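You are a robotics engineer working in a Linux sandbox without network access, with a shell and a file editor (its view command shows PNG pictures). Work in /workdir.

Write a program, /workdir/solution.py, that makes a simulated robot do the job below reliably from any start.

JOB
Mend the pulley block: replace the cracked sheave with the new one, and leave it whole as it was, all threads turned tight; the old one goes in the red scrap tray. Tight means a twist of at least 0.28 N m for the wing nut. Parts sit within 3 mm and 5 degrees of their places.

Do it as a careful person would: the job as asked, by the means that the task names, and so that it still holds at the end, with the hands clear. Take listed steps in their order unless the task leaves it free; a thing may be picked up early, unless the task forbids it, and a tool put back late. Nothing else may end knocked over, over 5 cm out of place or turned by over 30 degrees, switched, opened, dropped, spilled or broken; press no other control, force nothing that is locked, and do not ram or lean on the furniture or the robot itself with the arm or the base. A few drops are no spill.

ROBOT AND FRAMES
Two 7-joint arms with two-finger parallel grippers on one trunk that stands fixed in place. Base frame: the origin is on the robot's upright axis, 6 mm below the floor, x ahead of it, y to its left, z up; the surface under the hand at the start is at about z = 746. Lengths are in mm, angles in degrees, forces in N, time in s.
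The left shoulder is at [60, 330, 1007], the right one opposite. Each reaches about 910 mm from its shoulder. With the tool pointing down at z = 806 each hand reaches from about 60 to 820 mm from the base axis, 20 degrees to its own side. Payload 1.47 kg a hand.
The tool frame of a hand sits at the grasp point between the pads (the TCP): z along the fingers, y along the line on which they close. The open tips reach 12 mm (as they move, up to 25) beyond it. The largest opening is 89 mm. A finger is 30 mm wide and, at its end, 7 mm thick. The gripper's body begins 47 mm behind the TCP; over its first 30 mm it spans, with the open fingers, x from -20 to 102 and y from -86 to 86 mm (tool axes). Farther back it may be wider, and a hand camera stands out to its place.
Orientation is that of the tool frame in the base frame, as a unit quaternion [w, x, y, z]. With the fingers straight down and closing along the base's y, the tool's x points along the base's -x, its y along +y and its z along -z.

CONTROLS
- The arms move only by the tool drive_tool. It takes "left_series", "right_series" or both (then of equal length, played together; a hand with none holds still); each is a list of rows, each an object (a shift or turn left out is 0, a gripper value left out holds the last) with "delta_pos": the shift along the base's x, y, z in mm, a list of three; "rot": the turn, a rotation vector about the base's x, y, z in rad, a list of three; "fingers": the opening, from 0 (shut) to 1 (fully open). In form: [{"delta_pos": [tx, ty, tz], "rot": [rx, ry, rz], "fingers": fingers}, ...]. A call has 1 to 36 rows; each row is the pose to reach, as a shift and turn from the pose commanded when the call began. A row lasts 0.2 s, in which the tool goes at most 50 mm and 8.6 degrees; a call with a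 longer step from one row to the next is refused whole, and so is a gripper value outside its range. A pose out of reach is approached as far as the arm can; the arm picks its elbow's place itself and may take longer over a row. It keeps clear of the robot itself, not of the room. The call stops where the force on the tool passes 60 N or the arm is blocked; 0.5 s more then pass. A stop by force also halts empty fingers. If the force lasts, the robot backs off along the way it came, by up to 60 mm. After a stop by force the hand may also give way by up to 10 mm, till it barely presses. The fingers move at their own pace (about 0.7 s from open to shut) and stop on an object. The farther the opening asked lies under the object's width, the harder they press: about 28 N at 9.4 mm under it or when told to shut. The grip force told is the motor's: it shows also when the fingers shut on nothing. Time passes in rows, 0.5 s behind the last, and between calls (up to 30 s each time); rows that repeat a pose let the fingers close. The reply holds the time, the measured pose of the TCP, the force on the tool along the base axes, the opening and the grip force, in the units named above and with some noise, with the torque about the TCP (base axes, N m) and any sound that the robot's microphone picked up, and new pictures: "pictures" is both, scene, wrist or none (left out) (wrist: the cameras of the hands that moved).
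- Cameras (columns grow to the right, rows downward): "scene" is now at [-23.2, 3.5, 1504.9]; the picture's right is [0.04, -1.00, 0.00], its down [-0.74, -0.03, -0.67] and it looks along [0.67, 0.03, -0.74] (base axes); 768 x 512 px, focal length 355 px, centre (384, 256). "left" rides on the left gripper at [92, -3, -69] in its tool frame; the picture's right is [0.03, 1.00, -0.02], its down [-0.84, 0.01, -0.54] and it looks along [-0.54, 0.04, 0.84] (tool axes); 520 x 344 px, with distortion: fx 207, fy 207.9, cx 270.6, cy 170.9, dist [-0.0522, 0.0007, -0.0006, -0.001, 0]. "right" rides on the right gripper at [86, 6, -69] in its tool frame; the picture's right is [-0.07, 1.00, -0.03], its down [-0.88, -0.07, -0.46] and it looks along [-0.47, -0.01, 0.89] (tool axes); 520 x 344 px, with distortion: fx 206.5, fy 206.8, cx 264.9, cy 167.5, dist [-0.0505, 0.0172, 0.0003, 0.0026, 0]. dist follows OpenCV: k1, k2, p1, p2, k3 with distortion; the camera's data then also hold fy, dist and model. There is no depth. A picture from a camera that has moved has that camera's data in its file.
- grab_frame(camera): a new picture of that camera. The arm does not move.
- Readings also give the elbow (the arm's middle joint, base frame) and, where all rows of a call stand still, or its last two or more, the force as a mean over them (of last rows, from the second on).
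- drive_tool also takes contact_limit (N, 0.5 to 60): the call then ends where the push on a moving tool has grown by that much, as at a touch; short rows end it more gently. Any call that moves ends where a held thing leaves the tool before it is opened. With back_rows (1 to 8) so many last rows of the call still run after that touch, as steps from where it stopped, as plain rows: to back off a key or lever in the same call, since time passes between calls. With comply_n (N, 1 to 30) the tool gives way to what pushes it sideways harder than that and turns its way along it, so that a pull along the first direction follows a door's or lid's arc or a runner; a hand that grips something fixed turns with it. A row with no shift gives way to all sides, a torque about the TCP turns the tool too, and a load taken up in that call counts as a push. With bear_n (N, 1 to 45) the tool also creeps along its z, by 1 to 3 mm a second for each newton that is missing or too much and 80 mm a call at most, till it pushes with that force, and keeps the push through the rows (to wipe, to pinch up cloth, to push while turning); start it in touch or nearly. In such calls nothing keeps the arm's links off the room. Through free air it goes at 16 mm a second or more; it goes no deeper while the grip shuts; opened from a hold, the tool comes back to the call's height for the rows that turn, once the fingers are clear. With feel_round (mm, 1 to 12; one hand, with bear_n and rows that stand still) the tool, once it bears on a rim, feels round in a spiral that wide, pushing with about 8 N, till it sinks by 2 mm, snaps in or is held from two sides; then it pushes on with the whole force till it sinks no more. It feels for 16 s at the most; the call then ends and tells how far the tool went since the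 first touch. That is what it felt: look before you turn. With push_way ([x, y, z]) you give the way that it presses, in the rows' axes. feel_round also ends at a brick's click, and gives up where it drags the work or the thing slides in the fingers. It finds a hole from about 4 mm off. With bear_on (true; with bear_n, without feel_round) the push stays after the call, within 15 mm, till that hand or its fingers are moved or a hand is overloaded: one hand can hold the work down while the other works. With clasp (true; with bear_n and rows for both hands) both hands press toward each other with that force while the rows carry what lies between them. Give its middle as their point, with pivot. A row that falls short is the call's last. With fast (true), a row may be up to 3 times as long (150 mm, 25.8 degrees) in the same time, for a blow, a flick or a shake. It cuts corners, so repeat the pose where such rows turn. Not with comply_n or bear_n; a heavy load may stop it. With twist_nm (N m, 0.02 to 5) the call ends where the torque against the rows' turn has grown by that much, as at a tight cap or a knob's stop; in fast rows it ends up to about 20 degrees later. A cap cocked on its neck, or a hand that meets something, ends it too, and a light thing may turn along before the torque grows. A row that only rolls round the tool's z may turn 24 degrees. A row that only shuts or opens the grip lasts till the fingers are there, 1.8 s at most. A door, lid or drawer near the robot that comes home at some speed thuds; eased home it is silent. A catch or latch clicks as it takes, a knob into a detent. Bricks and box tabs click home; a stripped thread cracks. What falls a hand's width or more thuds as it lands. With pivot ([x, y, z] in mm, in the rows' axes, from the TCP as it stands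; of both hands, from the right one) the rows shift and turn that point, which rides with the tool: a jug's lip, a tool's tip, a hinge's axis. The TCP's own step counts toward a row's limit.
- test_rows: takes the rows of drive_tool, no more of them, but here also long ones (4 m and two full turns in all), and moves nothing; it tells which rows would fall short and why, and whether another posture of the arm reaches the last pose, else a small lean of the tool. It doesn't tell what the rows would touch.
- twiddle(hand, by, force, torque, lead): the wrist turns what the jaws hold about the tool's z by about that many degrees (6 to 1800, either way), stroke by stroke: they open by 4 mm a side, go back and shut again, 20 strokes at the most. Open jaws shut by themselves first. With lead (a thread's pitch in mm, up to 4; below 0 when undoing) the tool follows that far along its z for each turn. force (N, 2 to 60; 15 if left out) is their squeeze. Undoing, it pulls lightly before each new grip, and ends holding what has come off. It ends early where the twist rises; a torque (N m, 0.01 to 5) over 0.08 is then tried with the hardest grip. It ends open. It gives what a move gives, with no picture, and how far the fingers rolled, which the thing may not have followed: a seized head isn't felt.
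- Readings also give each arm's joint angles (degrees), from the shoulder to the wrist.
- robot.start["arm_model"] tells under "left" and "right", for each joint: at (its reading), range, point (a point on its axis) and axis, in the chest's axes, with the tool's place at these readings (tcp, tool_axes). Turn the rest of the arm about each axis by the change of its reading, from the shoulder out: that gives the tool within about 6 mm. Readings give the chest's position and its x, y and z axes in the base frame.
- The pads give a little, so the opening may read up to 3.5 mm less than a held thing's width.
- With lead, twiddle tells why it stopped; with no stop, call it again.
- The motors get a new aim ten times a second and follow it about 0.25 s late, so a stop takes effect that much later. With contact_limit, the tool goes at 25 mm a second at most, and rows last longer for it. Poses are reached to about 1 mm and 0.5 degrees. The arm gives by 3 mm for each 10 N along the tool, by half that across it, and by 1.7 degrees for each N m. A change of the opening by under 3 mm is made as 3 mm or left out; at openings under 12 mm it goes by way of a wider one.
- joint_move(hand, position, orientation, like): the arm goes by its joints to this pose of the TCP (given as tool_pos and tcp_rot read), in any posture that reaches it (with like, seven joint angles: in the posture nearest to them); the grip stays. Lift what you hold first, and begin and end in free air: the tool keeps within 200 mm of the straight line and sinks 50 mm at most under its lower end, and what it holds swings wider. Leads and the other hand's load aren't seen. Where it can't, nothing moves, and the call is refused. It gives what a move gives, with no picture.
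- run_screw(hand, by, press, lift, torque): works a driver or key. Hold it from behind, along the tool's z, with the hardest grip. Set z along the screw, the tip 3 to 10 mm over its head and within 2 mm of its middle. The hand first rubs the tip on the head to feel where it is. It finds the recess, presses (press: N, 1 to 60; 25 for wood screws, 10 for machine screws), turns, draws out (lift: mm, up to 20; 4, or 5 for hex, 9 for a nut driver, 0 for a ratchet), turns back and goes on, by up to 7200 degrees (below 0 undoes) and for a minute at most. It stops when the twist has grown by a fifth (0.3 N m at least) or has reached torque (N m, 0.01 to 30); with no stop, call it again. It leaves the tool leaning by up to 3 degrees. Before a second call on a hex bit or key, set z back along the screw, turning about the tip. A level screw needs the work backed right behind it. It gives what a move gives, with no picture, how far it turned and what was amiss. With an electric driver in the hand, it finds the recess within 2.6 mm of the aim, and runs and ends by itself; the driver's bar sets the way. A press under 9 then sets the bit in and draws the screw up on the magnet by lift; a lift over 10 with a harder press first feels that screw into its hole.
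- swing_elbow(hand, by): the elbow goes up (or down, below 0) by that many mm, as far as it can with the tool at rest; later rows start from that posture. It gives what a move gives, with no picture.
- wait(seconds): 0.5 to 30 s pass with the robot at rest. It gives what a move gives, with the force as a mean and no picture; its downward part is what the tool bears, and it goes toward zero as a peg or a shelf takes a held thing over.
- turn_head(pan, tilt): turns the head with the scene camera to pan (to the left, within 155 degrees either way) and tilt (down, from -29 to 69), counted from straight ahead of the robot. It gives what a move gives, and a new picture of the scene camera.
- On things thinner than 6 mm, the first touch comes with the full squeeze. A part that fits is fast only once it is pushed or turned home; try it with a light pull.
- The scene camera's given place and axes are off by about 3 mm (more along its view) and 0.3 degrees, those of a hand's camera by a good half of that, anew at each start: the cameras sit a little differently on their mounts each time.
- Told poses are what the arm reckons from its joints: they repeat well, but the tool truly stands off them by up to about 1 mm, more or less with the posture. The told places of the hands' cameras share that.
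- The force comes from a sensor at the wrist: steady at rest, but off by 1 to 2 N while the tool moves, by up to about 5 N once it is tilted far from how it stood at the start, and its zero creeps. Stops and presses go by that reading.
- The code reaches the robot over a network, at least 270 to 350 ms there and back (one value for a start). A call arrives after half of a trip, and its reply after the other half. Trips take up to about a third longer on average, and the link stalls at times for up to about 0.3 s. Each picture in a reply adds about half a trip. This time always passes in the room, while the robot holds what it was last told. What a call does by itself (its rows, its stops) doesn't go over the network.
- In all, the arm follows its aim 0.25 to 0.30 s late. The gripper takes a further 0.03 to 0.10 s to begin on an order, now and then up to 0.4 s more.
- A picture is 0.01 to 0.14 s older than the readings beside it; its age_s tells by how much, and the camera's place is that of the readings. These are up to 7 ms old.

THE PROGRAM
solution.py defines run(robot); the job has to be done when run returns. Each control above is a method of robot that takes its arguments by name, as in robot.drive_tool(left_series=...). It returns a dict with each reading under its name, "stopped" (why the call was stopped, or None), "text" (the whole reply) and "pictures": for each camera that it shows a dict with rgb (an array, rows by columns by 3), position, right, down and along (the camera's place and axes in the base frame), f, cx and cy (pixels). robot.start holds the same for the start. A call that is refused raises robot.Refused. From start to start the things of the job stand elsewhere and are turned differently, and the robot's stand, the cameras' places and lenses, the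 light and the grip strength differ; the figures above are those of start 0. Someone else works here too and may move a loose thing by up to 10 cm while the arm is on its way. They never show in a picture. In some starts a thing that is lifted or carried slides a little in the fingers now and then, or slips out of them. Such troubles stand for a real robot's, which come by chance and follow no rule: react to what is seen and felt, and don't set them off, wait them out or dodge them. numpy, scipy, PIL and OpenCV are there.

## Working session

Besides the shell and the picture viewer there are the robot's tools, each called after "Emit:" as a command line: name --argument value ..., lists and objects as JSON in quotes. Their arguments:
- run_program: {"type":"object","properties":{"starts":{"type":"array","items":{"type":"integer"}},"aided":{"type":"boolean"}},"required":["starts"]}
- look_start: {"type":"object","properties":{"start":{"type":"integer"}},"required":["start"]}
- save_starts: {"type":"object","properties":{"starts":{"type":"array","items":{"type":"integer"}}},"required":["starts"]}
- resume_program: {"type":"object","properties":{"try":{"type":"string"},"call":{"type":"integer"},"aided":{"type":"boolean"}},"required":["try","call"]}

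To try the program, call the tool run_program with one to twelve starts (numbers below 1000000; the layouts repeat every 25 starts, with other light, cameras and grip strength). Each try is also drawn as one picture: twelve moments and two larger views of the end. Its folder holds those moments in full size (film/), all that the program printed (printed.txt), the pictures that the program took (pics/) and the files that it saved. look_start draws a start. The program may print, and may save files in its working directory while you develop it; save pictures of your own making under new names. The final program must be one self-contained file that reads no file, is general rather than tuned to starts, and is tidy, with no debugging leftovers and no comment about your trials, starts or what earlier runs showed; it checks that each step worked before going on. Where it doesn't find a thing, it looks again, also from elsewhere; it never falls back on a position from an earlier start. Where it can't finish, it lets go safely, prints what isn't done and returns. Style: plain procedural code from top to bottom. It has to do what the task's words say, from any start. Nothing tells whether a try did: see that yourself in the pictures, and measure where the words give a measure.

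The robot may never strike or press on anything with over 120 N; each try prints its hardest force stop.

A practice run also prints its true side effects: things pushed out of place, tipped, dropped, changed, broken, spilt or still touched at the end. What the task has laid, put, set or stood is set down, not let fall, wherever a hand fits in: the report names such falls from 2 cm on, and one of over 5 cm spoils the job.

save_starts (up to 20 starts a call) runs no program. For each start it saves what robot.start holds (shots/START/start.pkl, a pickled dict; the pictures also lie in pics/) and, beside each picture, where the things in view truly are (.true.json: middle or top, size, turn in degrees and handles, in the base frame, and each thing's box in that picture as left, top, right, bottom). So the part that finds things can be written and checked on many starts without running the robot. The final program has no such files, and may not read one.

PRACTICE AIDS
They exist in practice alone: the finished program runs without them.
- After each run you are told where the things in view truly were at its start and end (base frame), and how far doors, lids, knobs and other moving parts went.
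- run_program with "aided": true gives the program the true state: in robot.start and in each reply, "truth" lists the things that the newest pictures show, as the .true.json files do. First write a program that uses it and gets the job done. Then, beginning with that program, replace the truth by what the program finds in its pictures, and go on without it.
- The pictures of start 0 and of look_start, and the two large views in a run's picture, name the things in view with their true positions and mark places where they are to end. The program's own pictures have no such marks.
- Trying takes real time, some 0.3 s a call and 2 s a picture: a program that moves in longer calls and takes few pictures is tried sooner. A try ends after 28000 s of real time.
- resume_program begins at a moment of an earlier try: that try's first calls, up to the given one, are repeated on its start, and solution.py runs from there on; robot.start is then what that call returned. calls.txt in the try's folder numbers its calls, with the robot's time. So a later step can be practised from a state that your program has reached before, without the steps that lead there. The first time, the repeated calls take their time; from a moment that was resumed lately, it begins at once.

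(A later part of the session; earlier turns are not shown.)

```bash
            pose, clear = roomiest(poses, 0, points, name)
            if clear:
                return pose
    yaws = usable_yaws(hand, at, at[3], 180 if way['period'] else 10)
    poses = [reaching(hand, grasp_pose(name, at, yaw), 60) for yaw in yaws]
    return roomiest(poses, [abs(yaw - 90 * SIDE[hand]) / 10 for yaw in yaws], points, name)[0]


def locate(robot, name, wanted):
    """Bring a hand over a part, the wanted one if it reaches, and see exactly how the part lies."""
    part = parts[name]
    for _ in range(4):
        if part['where'] == 'lost':
            hunt(robot, name)
        before = dict(part)
        if part['where'] == 'block':
            hand = block_hand(name)
        else:
            hand = wanted if spare_reach(wanted, make_pose(part['pose'][:3] + 100 * UP)) > 5 else nearer_hand(part['pose'])
        go_home(robot, OTHER[hand])
        rise = max(ABOVE_STUDS - part['seat'][2], 35) if part['where'] == 'block' else 50
        travel(robot, hand, raised(plan_grasp(hand, name), rise), OPEN)
        view = look(robot, hand)
        if not spot(view, name, part['pose'], 130):
            part['where'] = 'lost'
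        elif (part['where'] == before['where'] and part['rest'] is before['rest']
              and np.linalg.norm(part['pose'][:2] - before['pose'][:2]) < 12):
            return hand, view
    raise Setback('it could not be seen clearly')


def close_on(robot, hand, name):
    set_gap(robot, hand, 0)
    if abs(readings[hand + '_finger_gap'] - parts[name]['rest']['width']) > 3:
        raise Setback('the fingers did not close on it')


def pick_up(robot, hand, name):
    """Take a part that the hand has just seen, and lift it clear."""
    part, grasp = parts[name], plan_grasp(hand, name)
    rise = ABOVE_STUDS - part['seat'][2] if part['where'] == 'block' else ABOVE_PARTS
    travel(robot, hand, raised(grasp, max(rise, 50)), approach_gap(name))
    tare = -readings[hand + '_force'][2]
    if lower(robot, hand, grasp[2], step=5):
        if aims[hand][2] > grasp[2] + 3:
            raise Setback('the fingers met something on the way down')
        move(robot, hand, raised(aims[hand], 2))
    close_on(robot, hand, name)
    hold(hand, name)
    if weigh(robot, hand, 8) - tare > 3 or weigh(robot, hand, rise - 8) - tare > 3:
        lower(robot, hand, grasp[2], limit=10)
        release(hand, 'lost')
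        raise Setback('it is caught on something')


def level_pose(hand, point, yaw, tip=0):
    """Hand pose that rests the held part on a point as it lay when it was taken, or tipped by that angle."""
    load = held[hand]
    axes = turn(z=yaw - load['grasp'][3]) @ axes_of(load['grasp']) @ turn(y=tip)
    points = load['points'] @ axes.T
    offset = np.append((points.min(0) + points.max(0))[:2] / 2, (hand_points(hand, 0) @ axes.T)[:, 2].min())
    return pose_of(point - offset, axes, yaw)


def free_spot(hand, wanted):
    """Hand pose for setting the held part down on bare table, near the block and where the wanted hand reaches it.
    A part that has fallen over is stood up there, or else turned so that this can be done next."""
    load, table = held[hand], room['block'][2]
    upright = parts[load['name']]['rest']['upright']
    standing_up = not upright and within(load['grasp'][:3] + UP, load['grasp'])[0] > 0.4
    heights = height_map()
    taken = ((heights > table + 1) | (room['bare'] == 0)).astype(np.uint8)
    clearance = cv2.distanceTransform(1 - taken, cv2.DIST_L2, 5) * MAP_CELL
    heights, points = cv2.dilate(heights, disc(22)), hand_points(hand, OPEN)
    others = np.array([part['pose'][:2] for part in parts.values() if part['where'] == 'table']).reshape(-1, 2)
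    options = []
    for point in level_grid([520, 0, table], 26, 20).reshape(-1, 3):
        if point[0] < 380 or read_map(clearance, point) < 45 or spare_reach(wanted, make_pose(point + 100 * UP)) < 20:
            continue
        middle = middle_yaw(hand, point)
        if standing_up:
            pose = level_pose(hand, point, middle + 22 * SIDE[hand], 78)
        elif upright:
            pose = level_pose(hand, point, np.clip(aims[hand][3], middle - 110, middle + 110))
        else:
            pose = level_pose(hand, point, nearest_yaw(middle + 70 * SIDE[hand] - load['yaw'], middle, 360))
        spare = spare_reach(hand, raised(pose, 60))
        if not 15 < spare < 330 or headroom(heights, points, raised(pose, 4)) < 0:
            continue
        margin = read_map(clearance, placed(load['points'], pose)).min()
        route = np.linspace(room['block'][:2], point[:2], 12)
        crossed = np.sum(np.linalg.norm(route[:, None] - others, axis=2).min(0) < 70)
        cost = np.linalg.norm(route[-1] - route[0]) + 100 * crossed + 15 * max(0, (60 if upright else 110) - margin)
        if not upright and not standing_up:
            cost += 10 * max(0, 160 - spare)
        options.append((cost, pose))
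    if not options:
        raise Setback('there is no free place on the table')
    return min(options, key=lambda option: option[0])[1], standing_up


def set_down(robot, hand, pose, where):
    """Lower the held part from above this pose until it rests, and let it go."""
    if not lower(robot, hand, pose[2] - 12, limit=5):
        raise Setback('it met no surface')
    if aims[hand][2] > pose[2] + 14:
        raise Setback('it came down on something else')
    gap = held[hand]['width'] + 12
    release(hand, where)
    set_gap(robot, hand, gap)
    move(robot, hand, reaching(hand, raised(aims[hand], 45)), step=15)


def park(robot, hand, wanted):
    part = parts[held[hand]['name']]
    pose, standing_up = free_spot(hand, wanted)
    travel(robot, hand, raised(pose, ABOVE_PARTS))
    set_down(robot, hand, pose, 'table')
    if standing_up:
        part['rest'] = RESTS[part['kind']][0]


def tray_pose(hand):
    """Hand pose that rests the held sheave in the middle of the tray, with room to open the fingers."""
    floor = parts['tray']['pose'][:3] + 3.5 * UP
    poses = []
    for yaw in usable_yaws(hand, floor, 0, 10):
        pose = reaching(hand, level_pose(hand, floor, yaw), 60)
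        poses.append(raised(pose, floor[2] + 0.5 - placed(hand_points(hand, 0), pose)[:, 2].min()))
    costs = [abs(pose[3] - aims[hand][3]) / 20 + 100 * abs(axes_of(pose)[2, 1]) for pose in poses]
    return roomiest(poses, costs, hand_points(hand, held[hand]['width'] + 12))[0]


def lay_in_tray(robot, hand, name):
    tray = parts['tray']
    for _ in range(4):
        before = tray['pose']
        travel(robot, hand, raised(tray_pose(hand), 70))
        if not (spot(look(robot, hand), 'tray', before, 150) or spot(look(robot, 'scene'), 'tray', before, 150)):
            tray['where'] = 'lost'
            break
        if np.linalg.norm(tray['pose'][:2] - before[:2]) < 20:
            pose = tray_pose(hand)
            travel(robot, hand, raised(pose, 40))
            set_down(robot, hand, pose, 'tray')
            return
    raise Setback('the tray is not where it was')


def check_tray(robot, hand, name):
    """Make sure that the sheave which the hand has just let go lies inside the tray."""
    move(robot, hand, reaching(hand, raised(aims[hand], 25)), OPEN)
    view = look(robot, hand)
    laid_at = parts[name]['pose']
    guesses = [(make_pose([x, y, room['block'][2] + 3.5]), 1) for x, y in circle(6, *laid_at[:2], 6) + [laid_at[:2]]]
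    pose, match = best_fit(view, SHEAVE, guesses, [4, 4, 1, 0, 0, 0])
    spot(view, 'tray', parts['tray']['pose'], 150)
    if match < 0.3 or np.any(np.abs(within(pose[:3], parts['tray']['pose'])[:2]) > [36, 26]):
        parts[name]['where'] = 'lost'
        raise Setback('it does not lie in the tray')


def slide_on(robot, hand, name):
    """Lower the held sheave or cheek over the axle into its seat."""
    pose = seat_grasp(hand, name)
    top = raised(pose, ABOVE_STUDS - parts[name]['seat'][2])
    travel(robot, hand, top)
    lower(robot, hand, pose[2] - 4)
    if aims[hand][2] > pose[2] + 2.5:
        play(robot, hand, [(aims[hand], 0)] * 3, bear_n=10, feel_round=5)
        aims[hand] = measured_pose(hand)
        lower(robot, hand, pose[2] - 4, limit=8)
    if aims[hand][2] > pose[2] + 5:
        move(robot, hand, raised(aims[hand], top[2] + 5 - aims[hand][2]), step=8)
        raise Setback('it did not go down over the axle')
    gap = held[hand]['width'] + 14
    release(hand, 'block')
    set_gap(robot, hand, gap)
    move(robot, hand, top, step=20)

E
cat > src/h_nuts.py <<'E'

# ---------------------------------------------------------------- wing nuts

def nut_pose(hand, name, height, yaw):
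    """Hand pose for turning a nut that stands this high above the top cheek."""
    pose = raised(seat_grasp(hand, name), height)
    pose[3] = yaw
    return pose


def straddle_nut(robot, hand, name, first_yaw):
    """Put the open fingers round the wings of a nut on its stud, at a yaw within half a turn after first_yaw."""
    height = float(np.clip(parts[name]['pose'][2] - seat_pose(name, hand)[2], 0, 8))
    pose = nut_pose(hand, name, height, first_yaw + (parts[name]['pose'][3] - first_yaw) % 180)
    travel(robot, hand, raised(pose, 25), NUT_FREE)
    move(robot, hand, raised(pose, 12))
    if lower(robot, hand, pose[2]):
        raise Setback('the fingers met something on the way down')
    return height


def regrip(robot, hand, pose, gap):
    """Let go of the wings, roll back to this pose, and close on them again."""
    play(robot, hand, [(aims[hand], gaps[hand]), (aims[hand], NUT_FREE)] + line(aims[hand], pose, NUT_FREE) + [(pose, gap)])


def on_thread(robot, hand, tare):
    """Pull lightly on the gripped nut; if the thread holds it, go back and tell so."""
    start = aims[hand]
    if weigh(robot, hand, 4) - tare > 2.2 or weigh(robot, hand, 4) - tare > 2:
        move(robot, hand, start, step=4)
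        return True
    return False


def unscrew(robot, hand, name):
    """Undo a nut by half turns, and lift it off its stud."""
    middle = middle_yaw(hand, seat_pose(name))
    height = straddle_nut(robot, hand, name, middle - 110)
    tare = weigh(robot, hand)
    set_gap(robot, hand, NUT_SLOT)
    for _ in range(22):
        height = min(height + PITCH * (middle + 90 - aims[hand][3]) / 360, 9)
        move(robot, hand, nut_pose(hand, name, height, middle + 90))
        if gaps[hand] == 0:
            if readings[hand + '_finger_gap'] < 2:
                raise Setback('the fingers did not close on it')
            if not on_thread(robot, hand, tare):
                parts[name]['pose'] = make_pose(seat_pose(name, hand)[:3] + (height + 8) * UP, aims[hand][3])
                hold(hand, name)
                return
        regrip(robot, hand, nut_pose(hand, name, height, middle - 90), 0 if height > 7.3 else NUT_SLOT)
    raise Setback('it did not come off its stud')


def start_nut(robot, hand, name):
    """Set the held nut on its stud and turn it until the thread holds it."""
    middle = middle_yaw(hand, seat_pose(name))
    pose = nut_pose(hand, name, 7.5, middle + 90)
    travel(robot, hand, raised(pose, 14))
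    tare = weigh(robot, hand)
    move(robot, hand, raised(pose, 11))
    lower(robot, hand, pose[2] - 4, limit=7, step=1)
    if aims[hand][2] > pose[2] + 2:
        play(robot, hand, [(aims[hand], 0)] * 3, bear_n=8, feel_round=4)
        aims[hand] = measured_pose(hand)
    if abs(aims[hand][2] - pose[2]) > 3 or np.linalg.norm(aims[hand][:2] - pose[:2]) > 2.5:
        move(robot, hand, raised(aims[hand], 10), step=4)
        raise Setback('it did not settle on its stud')
    load = held[hand]
    for stroke in range(4):
        move(robot, hand, nut_pose(hand, name, 6, aims[hand][3]))
        move(robot, hand, nut_pose(hand, name, 5.5, middle - 90))
        if stroke and on_thread(robot, hand, tare):
            release(hand, 'block')
            return
        if stroke:
            break
        release(hand, 'block')
        regrip(robot, hand, nut_pose(hand, name, 7, middle + 90), 0)
        held[hand], parts[name]['where'] = load, 'hand'
    raise Setback('its thread did not take')


def tighten(robot, hand, name, height):
    """Run the nut between the fingers down by half turns, and ease it up to the full twist."""
    middle = middle_yaw(hand, seat_pose(name))
    for _ in range(20):
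        yaw = aims[hand][3] + 180 * (aims[hand][3] < middle - 70)
        regrip(robot, hand, nut_pose(hand, name, height, yaw), NUT_FREE)
        tare = readings[hand + '_torque'][2]
        set_gap(robot, hand, NUT_SLOT)
        height = max(height - PITCH * (yaw - middle + 90) / 360, 0)
        for _ in range(30):
            twist, yaw = readings[hand + '_torque'][2] - tare, aims[hand][3]
            if twist >= TIGHT:
                set_gap(robot, hand, NUT_FREE)
                parts[name]['twist'] = twist
                return
            if twist > 0.12 and yaw > middle - 120:
                pose = nut_pose(hand, name, height, yaw - np.clip((TIGHT + 0.03 - twist) / 0.025, 2, 8))
                play(robot, hand, [(pose, NUT_SLOT)] * 3)
            elif yaw > middle - 88:
                end = nut_pose(hand, name, height, middle - 90)
                play(robot, hand, line(aims[hand], end, NUT_SLOT, roll=7), twist_nm=0.15)
            else:
                break
    raise Setback('it did not come tight')

E
cat > src/i_job.py <<'E'

# ---------------------------------------------------------------- the job

def free_hands(robot):
    """Set down what is held, open the fingers and draw them up."""
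    for hand in SIDE:
        if hand in held:
            park(robot, hand, hand)
        elif 'block' in room and aims[hand][2] < room['block'][2] + 150:
            set_gap(robot, hand, min(OPEN, max(NUT_FREE, readings[hand + '_finger_gap'] + 12)))
            move(robot, hand, reaching(hand, raised(aims[hand], room['block'][2] + 160 - aims[hand][2])), step=15)


def persist(robot, what, step, *arguments, tries=10):
    """Repeat a step until it reports that its goal is reached, freeing the hands after each setback."""
    tangled = False
    for _ in range(tries):
        try:
            if tangled:
                free_hands(robot)
            tangled = False
            if step(robot, *arguments):
                return
        except (Setback, robot.Refused) as trouble:
            print(f'{what}: {trouble}')
            tangled = True
    raise Setback(f'gave up on: {what}')


def advance(robot, name, goal):
    """Look at a part and take it one step toward the table, the tray or the block. Tells whether it is there."""
    part = parts[name]
    if goal == 'tray' and parts['tray']['where'] == 'lost':
        hunt(robot, 'tray')
    wanted = nearer_hand(parts['tray']['pose']) if goal == 'tray' else block_hand(name)
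    hand, _ = locate(robot, name, wanted)
    on_stud = part['kind'] == 'nut' and part['where'] == 'block'
    height = part['pose'][2] - seat_pose(name, hand)[2]
    if part['where'] == goal == 'table' and part['rest']['upright'] and part.get('parked'):
        return True
    if part['where'] == goal == 'block':
        if on_stud and 'twist' not in part:
            tighten(robot, hand, name, straddle_nut(robot, hand, name, middle_yaw(hand, part['pose']) - 70))
            return False
        if height < 2.5:
            return True
    part.pop('twist', None)
    part['parked'] = False
    (unscrew if on_stud else pick_up)(robot, hand, name)
    square = part['rest']['upright'] and (goal == 'tray' or lean_of(held[hand]['grasp']) < 1)
    if goal == 'table' or hand != wanted or not square:
        park(robot, hand, wanted if part['rest']['upright'] else hand)
        part['parked'] = True
    elif goal == 'tray':
        lay_in_tray(robot, hand, name)
        check_tray(robot, hand, name)
        return True
    elif part['kind'] == 'nut':
        start_nut(robot, hand, name)
        tighten(robot, hand, name, 6.5)
    else:
        slide_on(robot, hand, name)
    return False


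def bring(robot, name, goal):
    persist(robot, f'{name} to the {goal}', advance, name, goal)


def inspect(robot, name):
    """See whether the uncovered sheave is the cracked one, by its colour beside that of the wooden spacers."""
    _, view = locate(robot, name, block_hand(name))
    wood = [(end * x, y, 18) for end in ENDS for x in (44, 50, 64) for y in (-16, -10, 10, 16)]
    pose = parts[name]['pose']
    parts[name]['cracked'] = sheave_tone(view, pose) < tone(view, placed(wood, pose)) - 0.3
    return True


def mend(robot):
    persist(robot, 'finding the things', lambda robot: survey(robot) or True, tries=3)
    taken_off = []
    for name in ('hook-end nut', 'tail-end nut', 'top cheek', 'upper sheave', 'middle cheek', 'lower sheave'):
        if name == 'upper sheave':
            persist(robot, 'looking at the upper sheave', inspect, name, tries=3)
        if name == 'lower sheave' or parts[name].get('cracked'):
            bring(robot, name, 'tray')
            parts['new sheave']['seat'], parts[name]['seat'] = parts[name]['seat'], None
            break
        bring(robot, name, 'table')
        taken_off.append(name)
    for name in ['new sheave'] + taken_off[::-1]:
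        bring(robot, name, 'block')


def run(robot):
    for record in (readings, held, mounts, blocks, room, parts):
        record.clear()
    readings.update(robot.start)
    for hand in SIDE:
        aims[hand], gaps[hand] = measured_pose(hand), OPEN
    try:
        mend(robot)
        twists = ' and '.join(f"{part['twist']:.2f}" for part in parts.values() if 'twist' in part)
        print(f'The block is mended, its nuts are tight at {twists} N m, and the cracked sheave is in the scrap tray.')
    except Setback as trouble:
        places = ', '.join(f"{name}: {part['where']}" for name, part in parts.items() if name != 'tray')
        print(f'The block is not mended; {trouble}. {places}')
    try:
        free_hands(robot)
        for hand in SIDE:
            go_home(robot, hand)
    except (Setback, robot.Refused) as trouble:
        print(f'The hands could not be drawn clear: {trouble}')
E
cat > src/dev_wrap.py <<'E'


# ---- development wrapper
import builtins, pickle, traceback, time, sys
_N = {'pic': 0, 'call': 0, 'truth': None}
def _log(*a):
    with open('log.txt', 'a') as f: builtins.print(*a, file=f)
def print(*a):
    builtins.print(f"[{_N['call']}]", *a); _log('PRINT', *a)
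def _f(v, k=1): return ' '.join(f'{x:.{k}f}' for x in v)
class _Robot:
    def __init__(s, r): s.r = r; s.start = r.start; s.Refused = r.Refused
    def __getattr__(s, n):
        def call(**k):
            r = getattr(s.r, n)(**k); _N['call'] += 1
            who = '<'.join(f.name for f in traceback.extract_stack()[-2:-6:-1] if f.name not in ('play', 'persist', 'bring', 'mend', 'advance'))
            if n == 'drive_tool':
                h = 'left' if 'left_series' in k else 'right'; readings.update(r)
                ex = [l[:150] for l in r['text'].split('\n') if not l.startswith(('left', 'right', 'chest', 'head', 'time')) or 'reach' in l]
                ex = [e.split('; the commanded')[0].replace('the force on the tool changed by as much as was asked', 'TOUCH') for e in ex]
                _log(f"{_N['call']} {h[0]} {who} n{len(k[h + '_series'])} [{_f(measured_pose(h))}] g{r[h + '_finger_gap']}/{r[h + '_gripper_force']:.0f} F[{_f(r[h + '_force'])}] Tz{r[h + '_torque'][2]:.2f}", *ex)
            for cam, pic in (r.get('pictures') or {}).items():
                _N['truth'] = r.get('truth')
                st = {n: dict(p, rest=[w is p['rest'] for w in RESTS[p['kind']]].index(True)) for n, p in parts.items()}
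                pickle.dump({'pic': pic, 'cam': cam, 'S': {k: v for k, v in readings.items() if k not in ('pictures', 'truth')}, 'truth': r.get('truth'),
                             'state': dict(parts=st, held=held, mounts=mounts, blocks=blocks, aims=aims, gaps=gaps, room={'block': room.get('block')})}, open(f"p{_N['call']:03d}.pkl", 'wb'))
                _log(f"{_N['call']} PIC {cam} {who}")
            return r
        return call
_spot = spot
def spot(view, name, near, radius):
    t = time.process_time(); ok = _spot(view, name, near, radius); p = parts[name]
    T = [x for x in _N['truth'] or [] if 'centre' in x and x['name'].split()[-1] == name.split()[-1]]
    x = min(T, key=lambda x: np.linalg.norm(np.array([*x['centre'][:2], x['foot_top_z'][0]]) - p['pose'][:3])) if T else None
    _log('   SPOT', name, ok, p['where'], [w is p['rest'] for w in RESTS[p['kind']]].index(True), f"[{_f(p['pose'])}]", f'{time.process_time() - t:.1f}s', x and (x['name'], x['centre'][:2], x['foot_top_z'][0], x['yaw'], x['tilt']))
    return ok
_sob = spot_on_block
def spot_on_block(view, name):
    r = _sob(view, name); _log('   SEAT', name, _f(r[0] - seat_pose(name, view['camera'])), round(r[1], 2)); return r
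_mb = measure_block
def measure_block(robot, hand):
    _log('   ROUGH', _f(room['block'])); _mb(robot, hand); _log('   BLOCK', hand, _f(blocks[hand], 2), '|', _f(mounts[hand], 2))
_mt = map_table
def map_table(view):
    _mt(view); pickle.dump(room, open('room.pkl', 'wb'))
_bring = bring
def bring(robot, name, goal):
    _log('== BRING', name, goal); _bring(robot, name, goal)
_run = run
def run(robot):
    _run(_Robot(robot))
E
cat > build.sh <<'E'
#!/bin/bash
cd /workdir; cat src/[a-z]_*.py > final.py; if [ "$1" = final ]; then cp final.py solution.py; else cat final.py src/dev_wrap.py $1 > solution.py; fi; python3 -c "import solution"; wc -l final.py
E
chmod +x build.sh; ./build.sh
cat > /tmp/s.py <<'E'
exec(open('/workdir/dev.py').read())
for f in sorted(glob.glob('runs/010_start*/15_sheave_hover.pkl')+glob.glob('runs/010_start*/27_cracked_hover.pkl')):
    d=load(f); k=f.split('_')[-2]; t=[t for t in d['truth'] if t['name'].split()[0]==k][0]; p=tpose(t); v=d['view']
    wood=[[(end * x, y, 18) for x in (44, 50, 64) for y in (-16, -10, 10, 16)] for end in ENDS]
    print(f, round(sheave_tone(v,p),2), [round(tone(v,placed(w,p)),2) for w in wood], np.percentile(v['warmth'],25).round(2))
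class R:
    def __init__(s,p): s.p=p
    def turn_head(s,**k): return {'pictures':{'scene':s.p}}
ims=[]
for s in (1,3,6,8,12,16,22,24):
    d=load(f'runs/009_start{s}/scene.pkl'); t=[t for t in d['truth'] if t['name']=='top cheek'][0]; b0=raised(tpose(t),-72)
    b,scene=find_block(R(d['pic']))
    V=[load(f'runs/009_start{s}/{n}.pkl')['view'] for n in ('c90','c180','c270')]
    S=[sight_block(v,b) for v in V]
    print(s,(b-b0)[:4].round(),[((p-b0)[:4].round().tolist(),round(float(m),2)) for p,m in S])
    room['block']=b0; parts.clear()
    for name,z in list(LEVELS.items())[:4]:
        k=name if name in RESTS else 'sheave'; parts[name]={'kind':k,'where':'block','rest':RESTS[k][0],'pose':raised(b0,z)}
    for name, kind in (('tray', 'tray'), ('new sheave', 'sheave')):
        parts[name] = {'kind': kind, 'seat': None, 'where': 'lost', 'rest': RESTS[kind][0], 'pose': room['block']}
        assert spot(scene, name, MAP_CENTRE, 560)
    map_table(scene); h=height_map()-b0[2]
    ims.append(cv2.resize(np.dstack([room['bare']*90,np.clip(h*4,0,255),room['others']*255]).astype(np.uint8).transpose(1,0,2)[::-1,::-1],(400,400)))
sheet(ims,4,'mine/o1.png')
E
time python3 /tmp/s.py
```

```text
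1185 final.py
runs/010_start0/15_sheave_hover.pkl 0.82 [0.52, 0.7] -0.16
runs/010_start0/27_cracked_hover.pkl 0.37 [0.51, 0.66] -0.16
runs/010_start1/15_sheave_hover.pkl 0.73 [0.4, 0.51] -0.13
runs/010_start1/27_cracked_hover.pkl 0.36 [0.4, 0.5] -0.13
runs/010_start12/15_sheave_hover.pkl 0.48 [0.54, 0.64] -0.24
runs/010_start12/27_cracked_hover.pkl 0.21 [0.58, 0.62] -0.24
runs/010_start16/15_sheave_hover.pkl 0.97 [0.46, 0.41] -0.22
runs/010_start16/27_cracked_hover.pkl 0.34 [0.47, 0.41] -0.22
runs/010_start22/15_sheave_hover.pkl 0.72 [0.48, 0.54] -0.19
runs/010_start22/27_cracked_hover.pkl 0.3 [0.48, 0.52] -0.19
runs/010_start24/15_sheave_hover.pkl 0.54 [0.36, 0.42] -0.26
runs/010_start24/27_cracked_hover.pkl 0.21 [0.36, 0.4] -0.26
1 [-2. -2. -5. -4.] [([-6.0, 23.0, 4.0, 0.0], 0.25), ([3.0, -2.0, 3.0, 1.0], 0.48), ([1.0, 2.0, 3.0, 0.0], 0.46)]
3 [-10.  -6.  10.   0.] [([-3.0, -0.0, -4.0, 0.0], 0.49), ([-1.0, 3.0, -4.0, 0.0], 0.48), ([3.0, 1.0, -3.0, 0.0], 0.49)]
6 [-10.   1.   8.   1.] [([-0.0, -2.0, -1.0, 0.0], 0.42), ([-0.0, 0.0, -1.0, 0.0], 0.47), ([1.0, 1.0, -0.0, 0.0], 0.51)]
8 [-7.  6.  6. -1.] [([-3.0, 2.0, -2.0, -0.0], 0.4), ([-1.0, 3.0, -2.0, -0.0], 0.49), ([1.0, 0.0, -2.0, -0.0], 0.49)]
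12 [ 5.  3. -7.  0.] [([-3.0, 29.0, 3.0, -0.0], 0.23), ([2.0, -1.0, 2.0, -0.0], 0.46), ([1.0, 2.0, 3.0, -0.0], 0.46)]
16 [-9. -0.  3. -0.] [([-6.0, -17.0, -2.0, -0.0], 0.22), ([-1.0, 1.0, -3.0, -0.0], 0.48), ([1.0, 1.0, -3.0, -0.0], 0.49)]
22 [-3.  7.  6. -0.] [([-2.0, 31.0, -1.0, 0.0], 0.19), ([0.0, -1.0, -3.0, 0.0], 0.47), ([1.0, 1.0, -2.0, 0.0], 0.46)]
24 [-14.   6.  11.   1.] [([1.0, -24.0, -3.0, -0.0], 0.23), ([-5.0, -2.0, -4.0, -0.0], 0.4), ([-2.0, 2.0, -3.0, -0.0], 0.47)]
real	0m42.453s
user	0m42.006s
sys	0m0.640s
```

View /workdir/mine/o1.png

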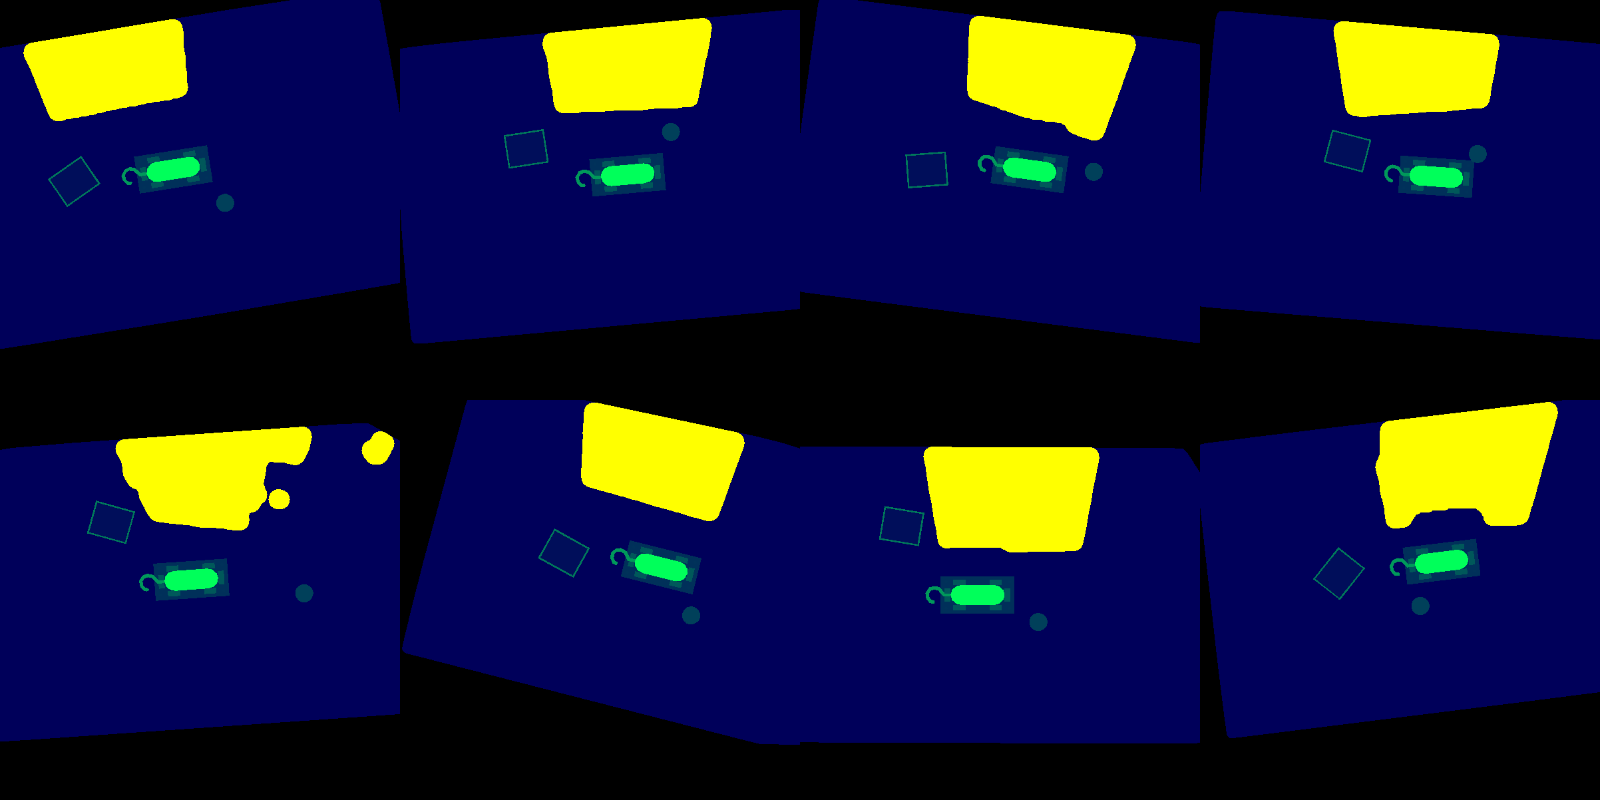

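```bash
cd /workdir && cat build.sh && cat src/a_head.py src/b_shapes.py
```

```text
#!/bin/bash
cd /workdir; cat src/[a-z]_*.py > final.py; if [ "$1" = final ]; then cp final.py solution.py; else cat final.py src/dev_wrap.py $1 > solution.py; fi; python3 -c "import solution"; wc -l final.py
"""Mend the pulley block: take it apart, swap the cracked sheave for the new one, and screw it together again.

A pose is [x, y, z, yaw, lean about x, lean about y] in mm and degrees. A thing's pose is that of the middle of its foot,
with its length along x; a hand's pose is that of its grasp point, with the fingers down when the lean is zero.
"""
import math

import cv2
import numpy as np
from scipy.spatial import ConvexHull
from scipy.spatial.transform import Rotation

UP = np.array([0.0, 0.0, 1.0])
FINGERS_DOWN = np.diag([-1.0, 1.0, -1.0])
SIDE = {'left': 1, 'right': -1}
OTHER = {'left': 'right', 'right': 'left'}
SHOULDER = {hand: np.array([60.0, 330 * side, 1007]) for hand, side in SIDE.items()}
OPEN = 89           # widest opening of the fingers
NUT_FREE = 53       # opening in which the fingers pass round a nut's wings
NUT_SLOT = 8        # opening that drives the wings but leaves them some play
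PITCH = 1.25
TIGHT = 0.38        # N m; the job asks for 0.28 at least
ABOVE_STUDS = 105   # height over the table at which a part is clear of the studs
ABOVE_PARTS = 35    # and clear of what lies on the table

readings = {}       # the robot's newest readings
aims = {}           # commanded pose of each hand
gaps = {}           # commanded opening of each hand
held = {}           # what a hand holds: its name, the grasp, and its points and foot in the hand's frame
mounts = {}         # correction of each measured hand camera
blocks = {}         # the block's pose as each of these hands has measured it
room = {}           # the block's pose, and maps of the table
parts = {}          # each loose thing: its kind, its seat in the block, and where, how and at what pose it lies now


class Setback(Exception):
    """A step went wrong; it may work when tried again."""


# ---------------------------------------------------------------- poses

def make_pose(point, yaw=0.0, lean=(0.0, 0.0)):
    return np.array([*point, yaw, *lean], float)


def turn(x=0.0, y=0.0, z=0.0):
    """Rotation matrix of a rotation vector in degrees."""
    return cv2.Rodrigues(np.radians([float(x), float(y), float(z)]))[0]


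def axes_of(pose):
    return turn(pose[4], pose[5]) @ turn(z=pose[3])


def pose_of(point, axes, yaw_near=0.0):
    """Pose with these axes; of the yaws that fit, the one nearest to yaw_near."""
    hinge = np.cross(UP, axes[:, 2])
    lean = hinge / max(np.linalg.norm(hinge), 1e-9) * math.degrees(math.acos(np.clip(axes[2, 2], -1, 1)))
    flat = turn(*-lean) @ axes
    return make_pose(point, nearest_yaw(math.degrees(math.atan2(flat[1, 0], flat[0, 0])), yaw_near, 360), lean[:2])


def nearest_yaw(yaw, near, period=180):
    return yaw + period * round((near - yaw) / period)


def placed(points, pose):
    """Points given in a pose's own frame, in the base frame."""
    return np.asarray(points, float) @ axes_of(pose).T + pose[:3]


def within(points, pose):
    """Points given in the base frame, in a pose's own frame."""
    return (np.asarray(points, float) - pose[:3]) @ axes_of(pose)


def raised(pose, height):
    return pose + [0, 0, height, 0, 0, 0]


def shifted(pose, offset):
    """The pose moved along its own axes."""
    return make_pose(placed(offset, pose), pose[3], pose[4:])


# ---------------------------------------------------------------- shapes: lists of convex bodies

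def body(corners):
    """Convex body with its face planes and short pieces of its edges (middle, run, normals of both faces)."""
    corners = np.array(corners, float)
    hull = ConvexHull(corners)
    spacing = max(1.5, np.ptp(corners, axis=0).max() / 40)
    pieces = []
    for i, (triangle, neighbours) in enumerate(zip(hull.simplices, hull.neighbors)):
        for k, j in enumerate(neighbours):
            first, second = hull.equations[[i, j], :3]
            if j > i and first @ second < 0.9999:
                a, b = corners[np.delete(triangle, k)]
                count = max(1, round(np.linalg.norm(b - a) / spacing))
                pieces += [[a + (b - a) * (n + 0.5) / count, (b - a) / count, first, second] for n in range(count)]
    return {'corners': corners, 'planes': np.unique(hull.equations.round(6), axis=0), 'edges': np.array(pieces)}


def prism(outline, low, high):
    return body([(x, y, z) for x, y in outline for z in (low, high)])


def box(xs, ys, zs):
    return prism([(x, y) for x in xs for y in ys], *zs)


def circle(radius, x=0.0, y=0.0, corners=24):
    return [(x + radius * math.cos(a), y + radius * math.sin(a)) for a in np.arange(corners) * 2 * math.pi / corners]


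def lathed(*profile):
    return body([(x, y, z) for radius, z in profile for x, y in circle(radius, corners=36)])


def hole(radius, z, x=0.0, y=0.0):
    """A bore shows as a circle on the face around it."""
    return prism(circle(radius, x, y, 16), z - 0.05, z)


def laid(shape, axes, middle):
    """The shape turned over by these axes and resting on its lowest point, with its point middle over the origin."""
    turned = [(part['corners'] - middle) @ axes.T for part in shape]
    lowest = min(corners[:, 2].min() for corners in turned)
    return [body(corners - lowest * UP) for corners in turned]


def stacked(shape, height):
    return [body(part['corners'] + height * UP) for part in shape]


def corners_of(shape):
    return np.vstack([part['corners'] for part in shape])


def points_on(shape):
    return np.vstack([corners_of(shape)] + [part['edges'][::3, 0] for part in shape])


STUD_X = 57.0
ENDS = (1, -1)
CHEEK_END = [(x, y) for x, y in circle(29, 51, corners=12) if x > 50]
CHEEK_OUTLINE = [(end * x, y) for end in ENDS for x, y in CHEEK_END]
SPACER_OUTLINE = [(x, side * y) for x, y in ((38.3, 24.3), (64.2, 24.2), (74.6, 14), (78.3, 0)) for side in ENDS]


def spacers(low):
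    return [prism([(end * x, y) for x, y in SPACER_OUTLINE], low, low + 18) for end in ENDS]


JIG = ([box((-110, 110), (-55, 55), (0, 12))]
       + [box((end * 37, end * 72), (side * 30.5, side * 45), (12, 22)) for end in ENDS for side in ENDS]
       + [box((end * 82, end * 98), (-19.5, 19.5), (12, 22)) for end in ENDS]
       + [hole(3.5, 12.5, end * 95, side * 40) for end in ENDS for side in ENDS])
HOOK_CHEEK = ([prism(CHEEK_OUTLINE, 12, 26), prism(circle(6, corners=12), 26, 89)] + spacers(26)
              + [prism(circle(4, end * STUD_X, corners=12), 44, 98) for end in ENDS])
HOOK_LINE = [(-80, 0), (-101, 0), (-116, 18), (-130, 22), (-143, 18), (-152, 5), (-150, -9), (-142, -19), (-134, -21)]
HOOK = [prism(circle(4.3, *a, 6) + circle(4.3, *b, 6), 32, 38) for a, b in zip(HOOK_LINE, HOOK_LINE[1:])]
TOP_CHEEK = [prism(CHEEK_OUTLINE, 0, 14), hole(6.8, 14)] + [hole(4.8, 14, end * STUD_X) for end in ENDS]
MIDDLE_CHEEK = ([prism(CHEEK_OUTLINE, 0, 10), hole(6.8, 10)] + spacers(10)
                + [hole(4.8, 28, end * STUD_X) for end in ENDS])
SHEAVE = [lathed((26.1, 0), (17, 8)), lathed((17, 8), (26.1, 16)), hole(6.4, 16)]
WING = [(7, 1), (17.2, 7.2), (21.5, 15), (21.1, 23.2), (14, 24), (7.4, 10.7)]
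NUT = ([lathed((8.7, 0), (9.5, 10.7)), hole(4.3, 10.7)]
       + [body([(end * x, y, z) for x, z in WING for y in (-1.9, 1.9)]) for end in ENDS])
TRAY = ([box((-60, 60), (-50, 50), (0, 3.5))] + [box((-60, 60), (end * 47, end * 50), (0, 30)) for end in ENDS]
        + [box((end * 57, end * 60), (-50, 50), (0, 30)) for end in ENDS])
LEVELS = {'lower sheave': 26, 'middle cheek': 44, 'upper sheave': 54, 'top cheek': 72, 'nut': 86}
WHOLE_BLOCK = (JIG + HOOK_CHEEK + stacked(SHEAVE, 26) + stacked(MIDDLE_CHEEK, 44) + stacked(SHEAVE, 54)
               + stacked(TOP_CHEEK, 72))


def rest(shape, width, tips, period, upright=True, rocks=0, contrast=0.35):
    """One way in which a thing can lie: its width between the fingers, the height for their tips, the turn after
    which it looks the same (0 if it is round), how far it may rock, and how much warmer it is than the table."""
    return {'shape': shape, 'width': width, 'tips': tips, 'period': period, 'upright': upright, 'contrast': contrast,
            'spread': np.array([4, 4, rocks / 10, 6 if period else 0, rocks, rocks])}


RESTS = {
    'nut': [rest(NUT, 4, 14.5, 180),
            rest(laid(NUT, turn(y=-90) @ turn(z=90), [0, 0, 14]), 44, 1.5, 360, upright=False, rocks=10)],
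    'sheave': [rest(SHEAVE, 50, 2.5, 0), rest(laid(SHEAVE, turn(y=-90), [0, 0, 8]), 50, 14, 180, upright=False)],
    'top cheek': [rest(TOP_CHEEK, 58, 3, 180)],
    'middle cheek': [rest(MIDDLE_CHEEK, 58, 2.5, 180)],
    'tray': [rest(TRAY, 0, 0, 180, contrast=1.3)],
}


def finger_reach(gap):
    """How far the finger tips stand out beyond the grasp point; they swing on links as they close."""
    return math.sqrt(55 ** 2 - (gap / 2 - 8.9) ** 2) - 30


def gripper_shape(gap):
    """Fingers, their links and the palm, in the frame of the hand's pose."""
    tip, pad = -finger_reach(gap), gap / 2
    finger = [(pad, tip), (pad + 7, tip), (pad, tip + 45), (pad + 16, tip + 45)]
    link = [(pad + 3, tip + 34), (pad + 18, tip + 38), (pad + 24, tip + 56), (12, 70), (66, 55), (66, 70)]
    return ([body([(x, side * y, z) for x in (-15.5, 15.5) for y, z in profile])
             for profile in (finger, link) for side in ENDS] + [box((-24, 24), (-52, 52), (45, 75))])


def gripper_points(gap):
    """Points that mark the room which the hand takes up, with its camera and wrist."""
    camera = [(x, y, 47) for x in range(-116, -20, 12) for y in range(-28, 29, 14)]
    palm = [(x, y * (0.75 + gap / 356), 47) for x in (-20, 0, 20) for y in range(-84, 85, 12)]
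    return np.vstack([points_on(gripper_shape(gap)), camera, palm, [(x, y, 77) for x, y in circle(50)]])
```

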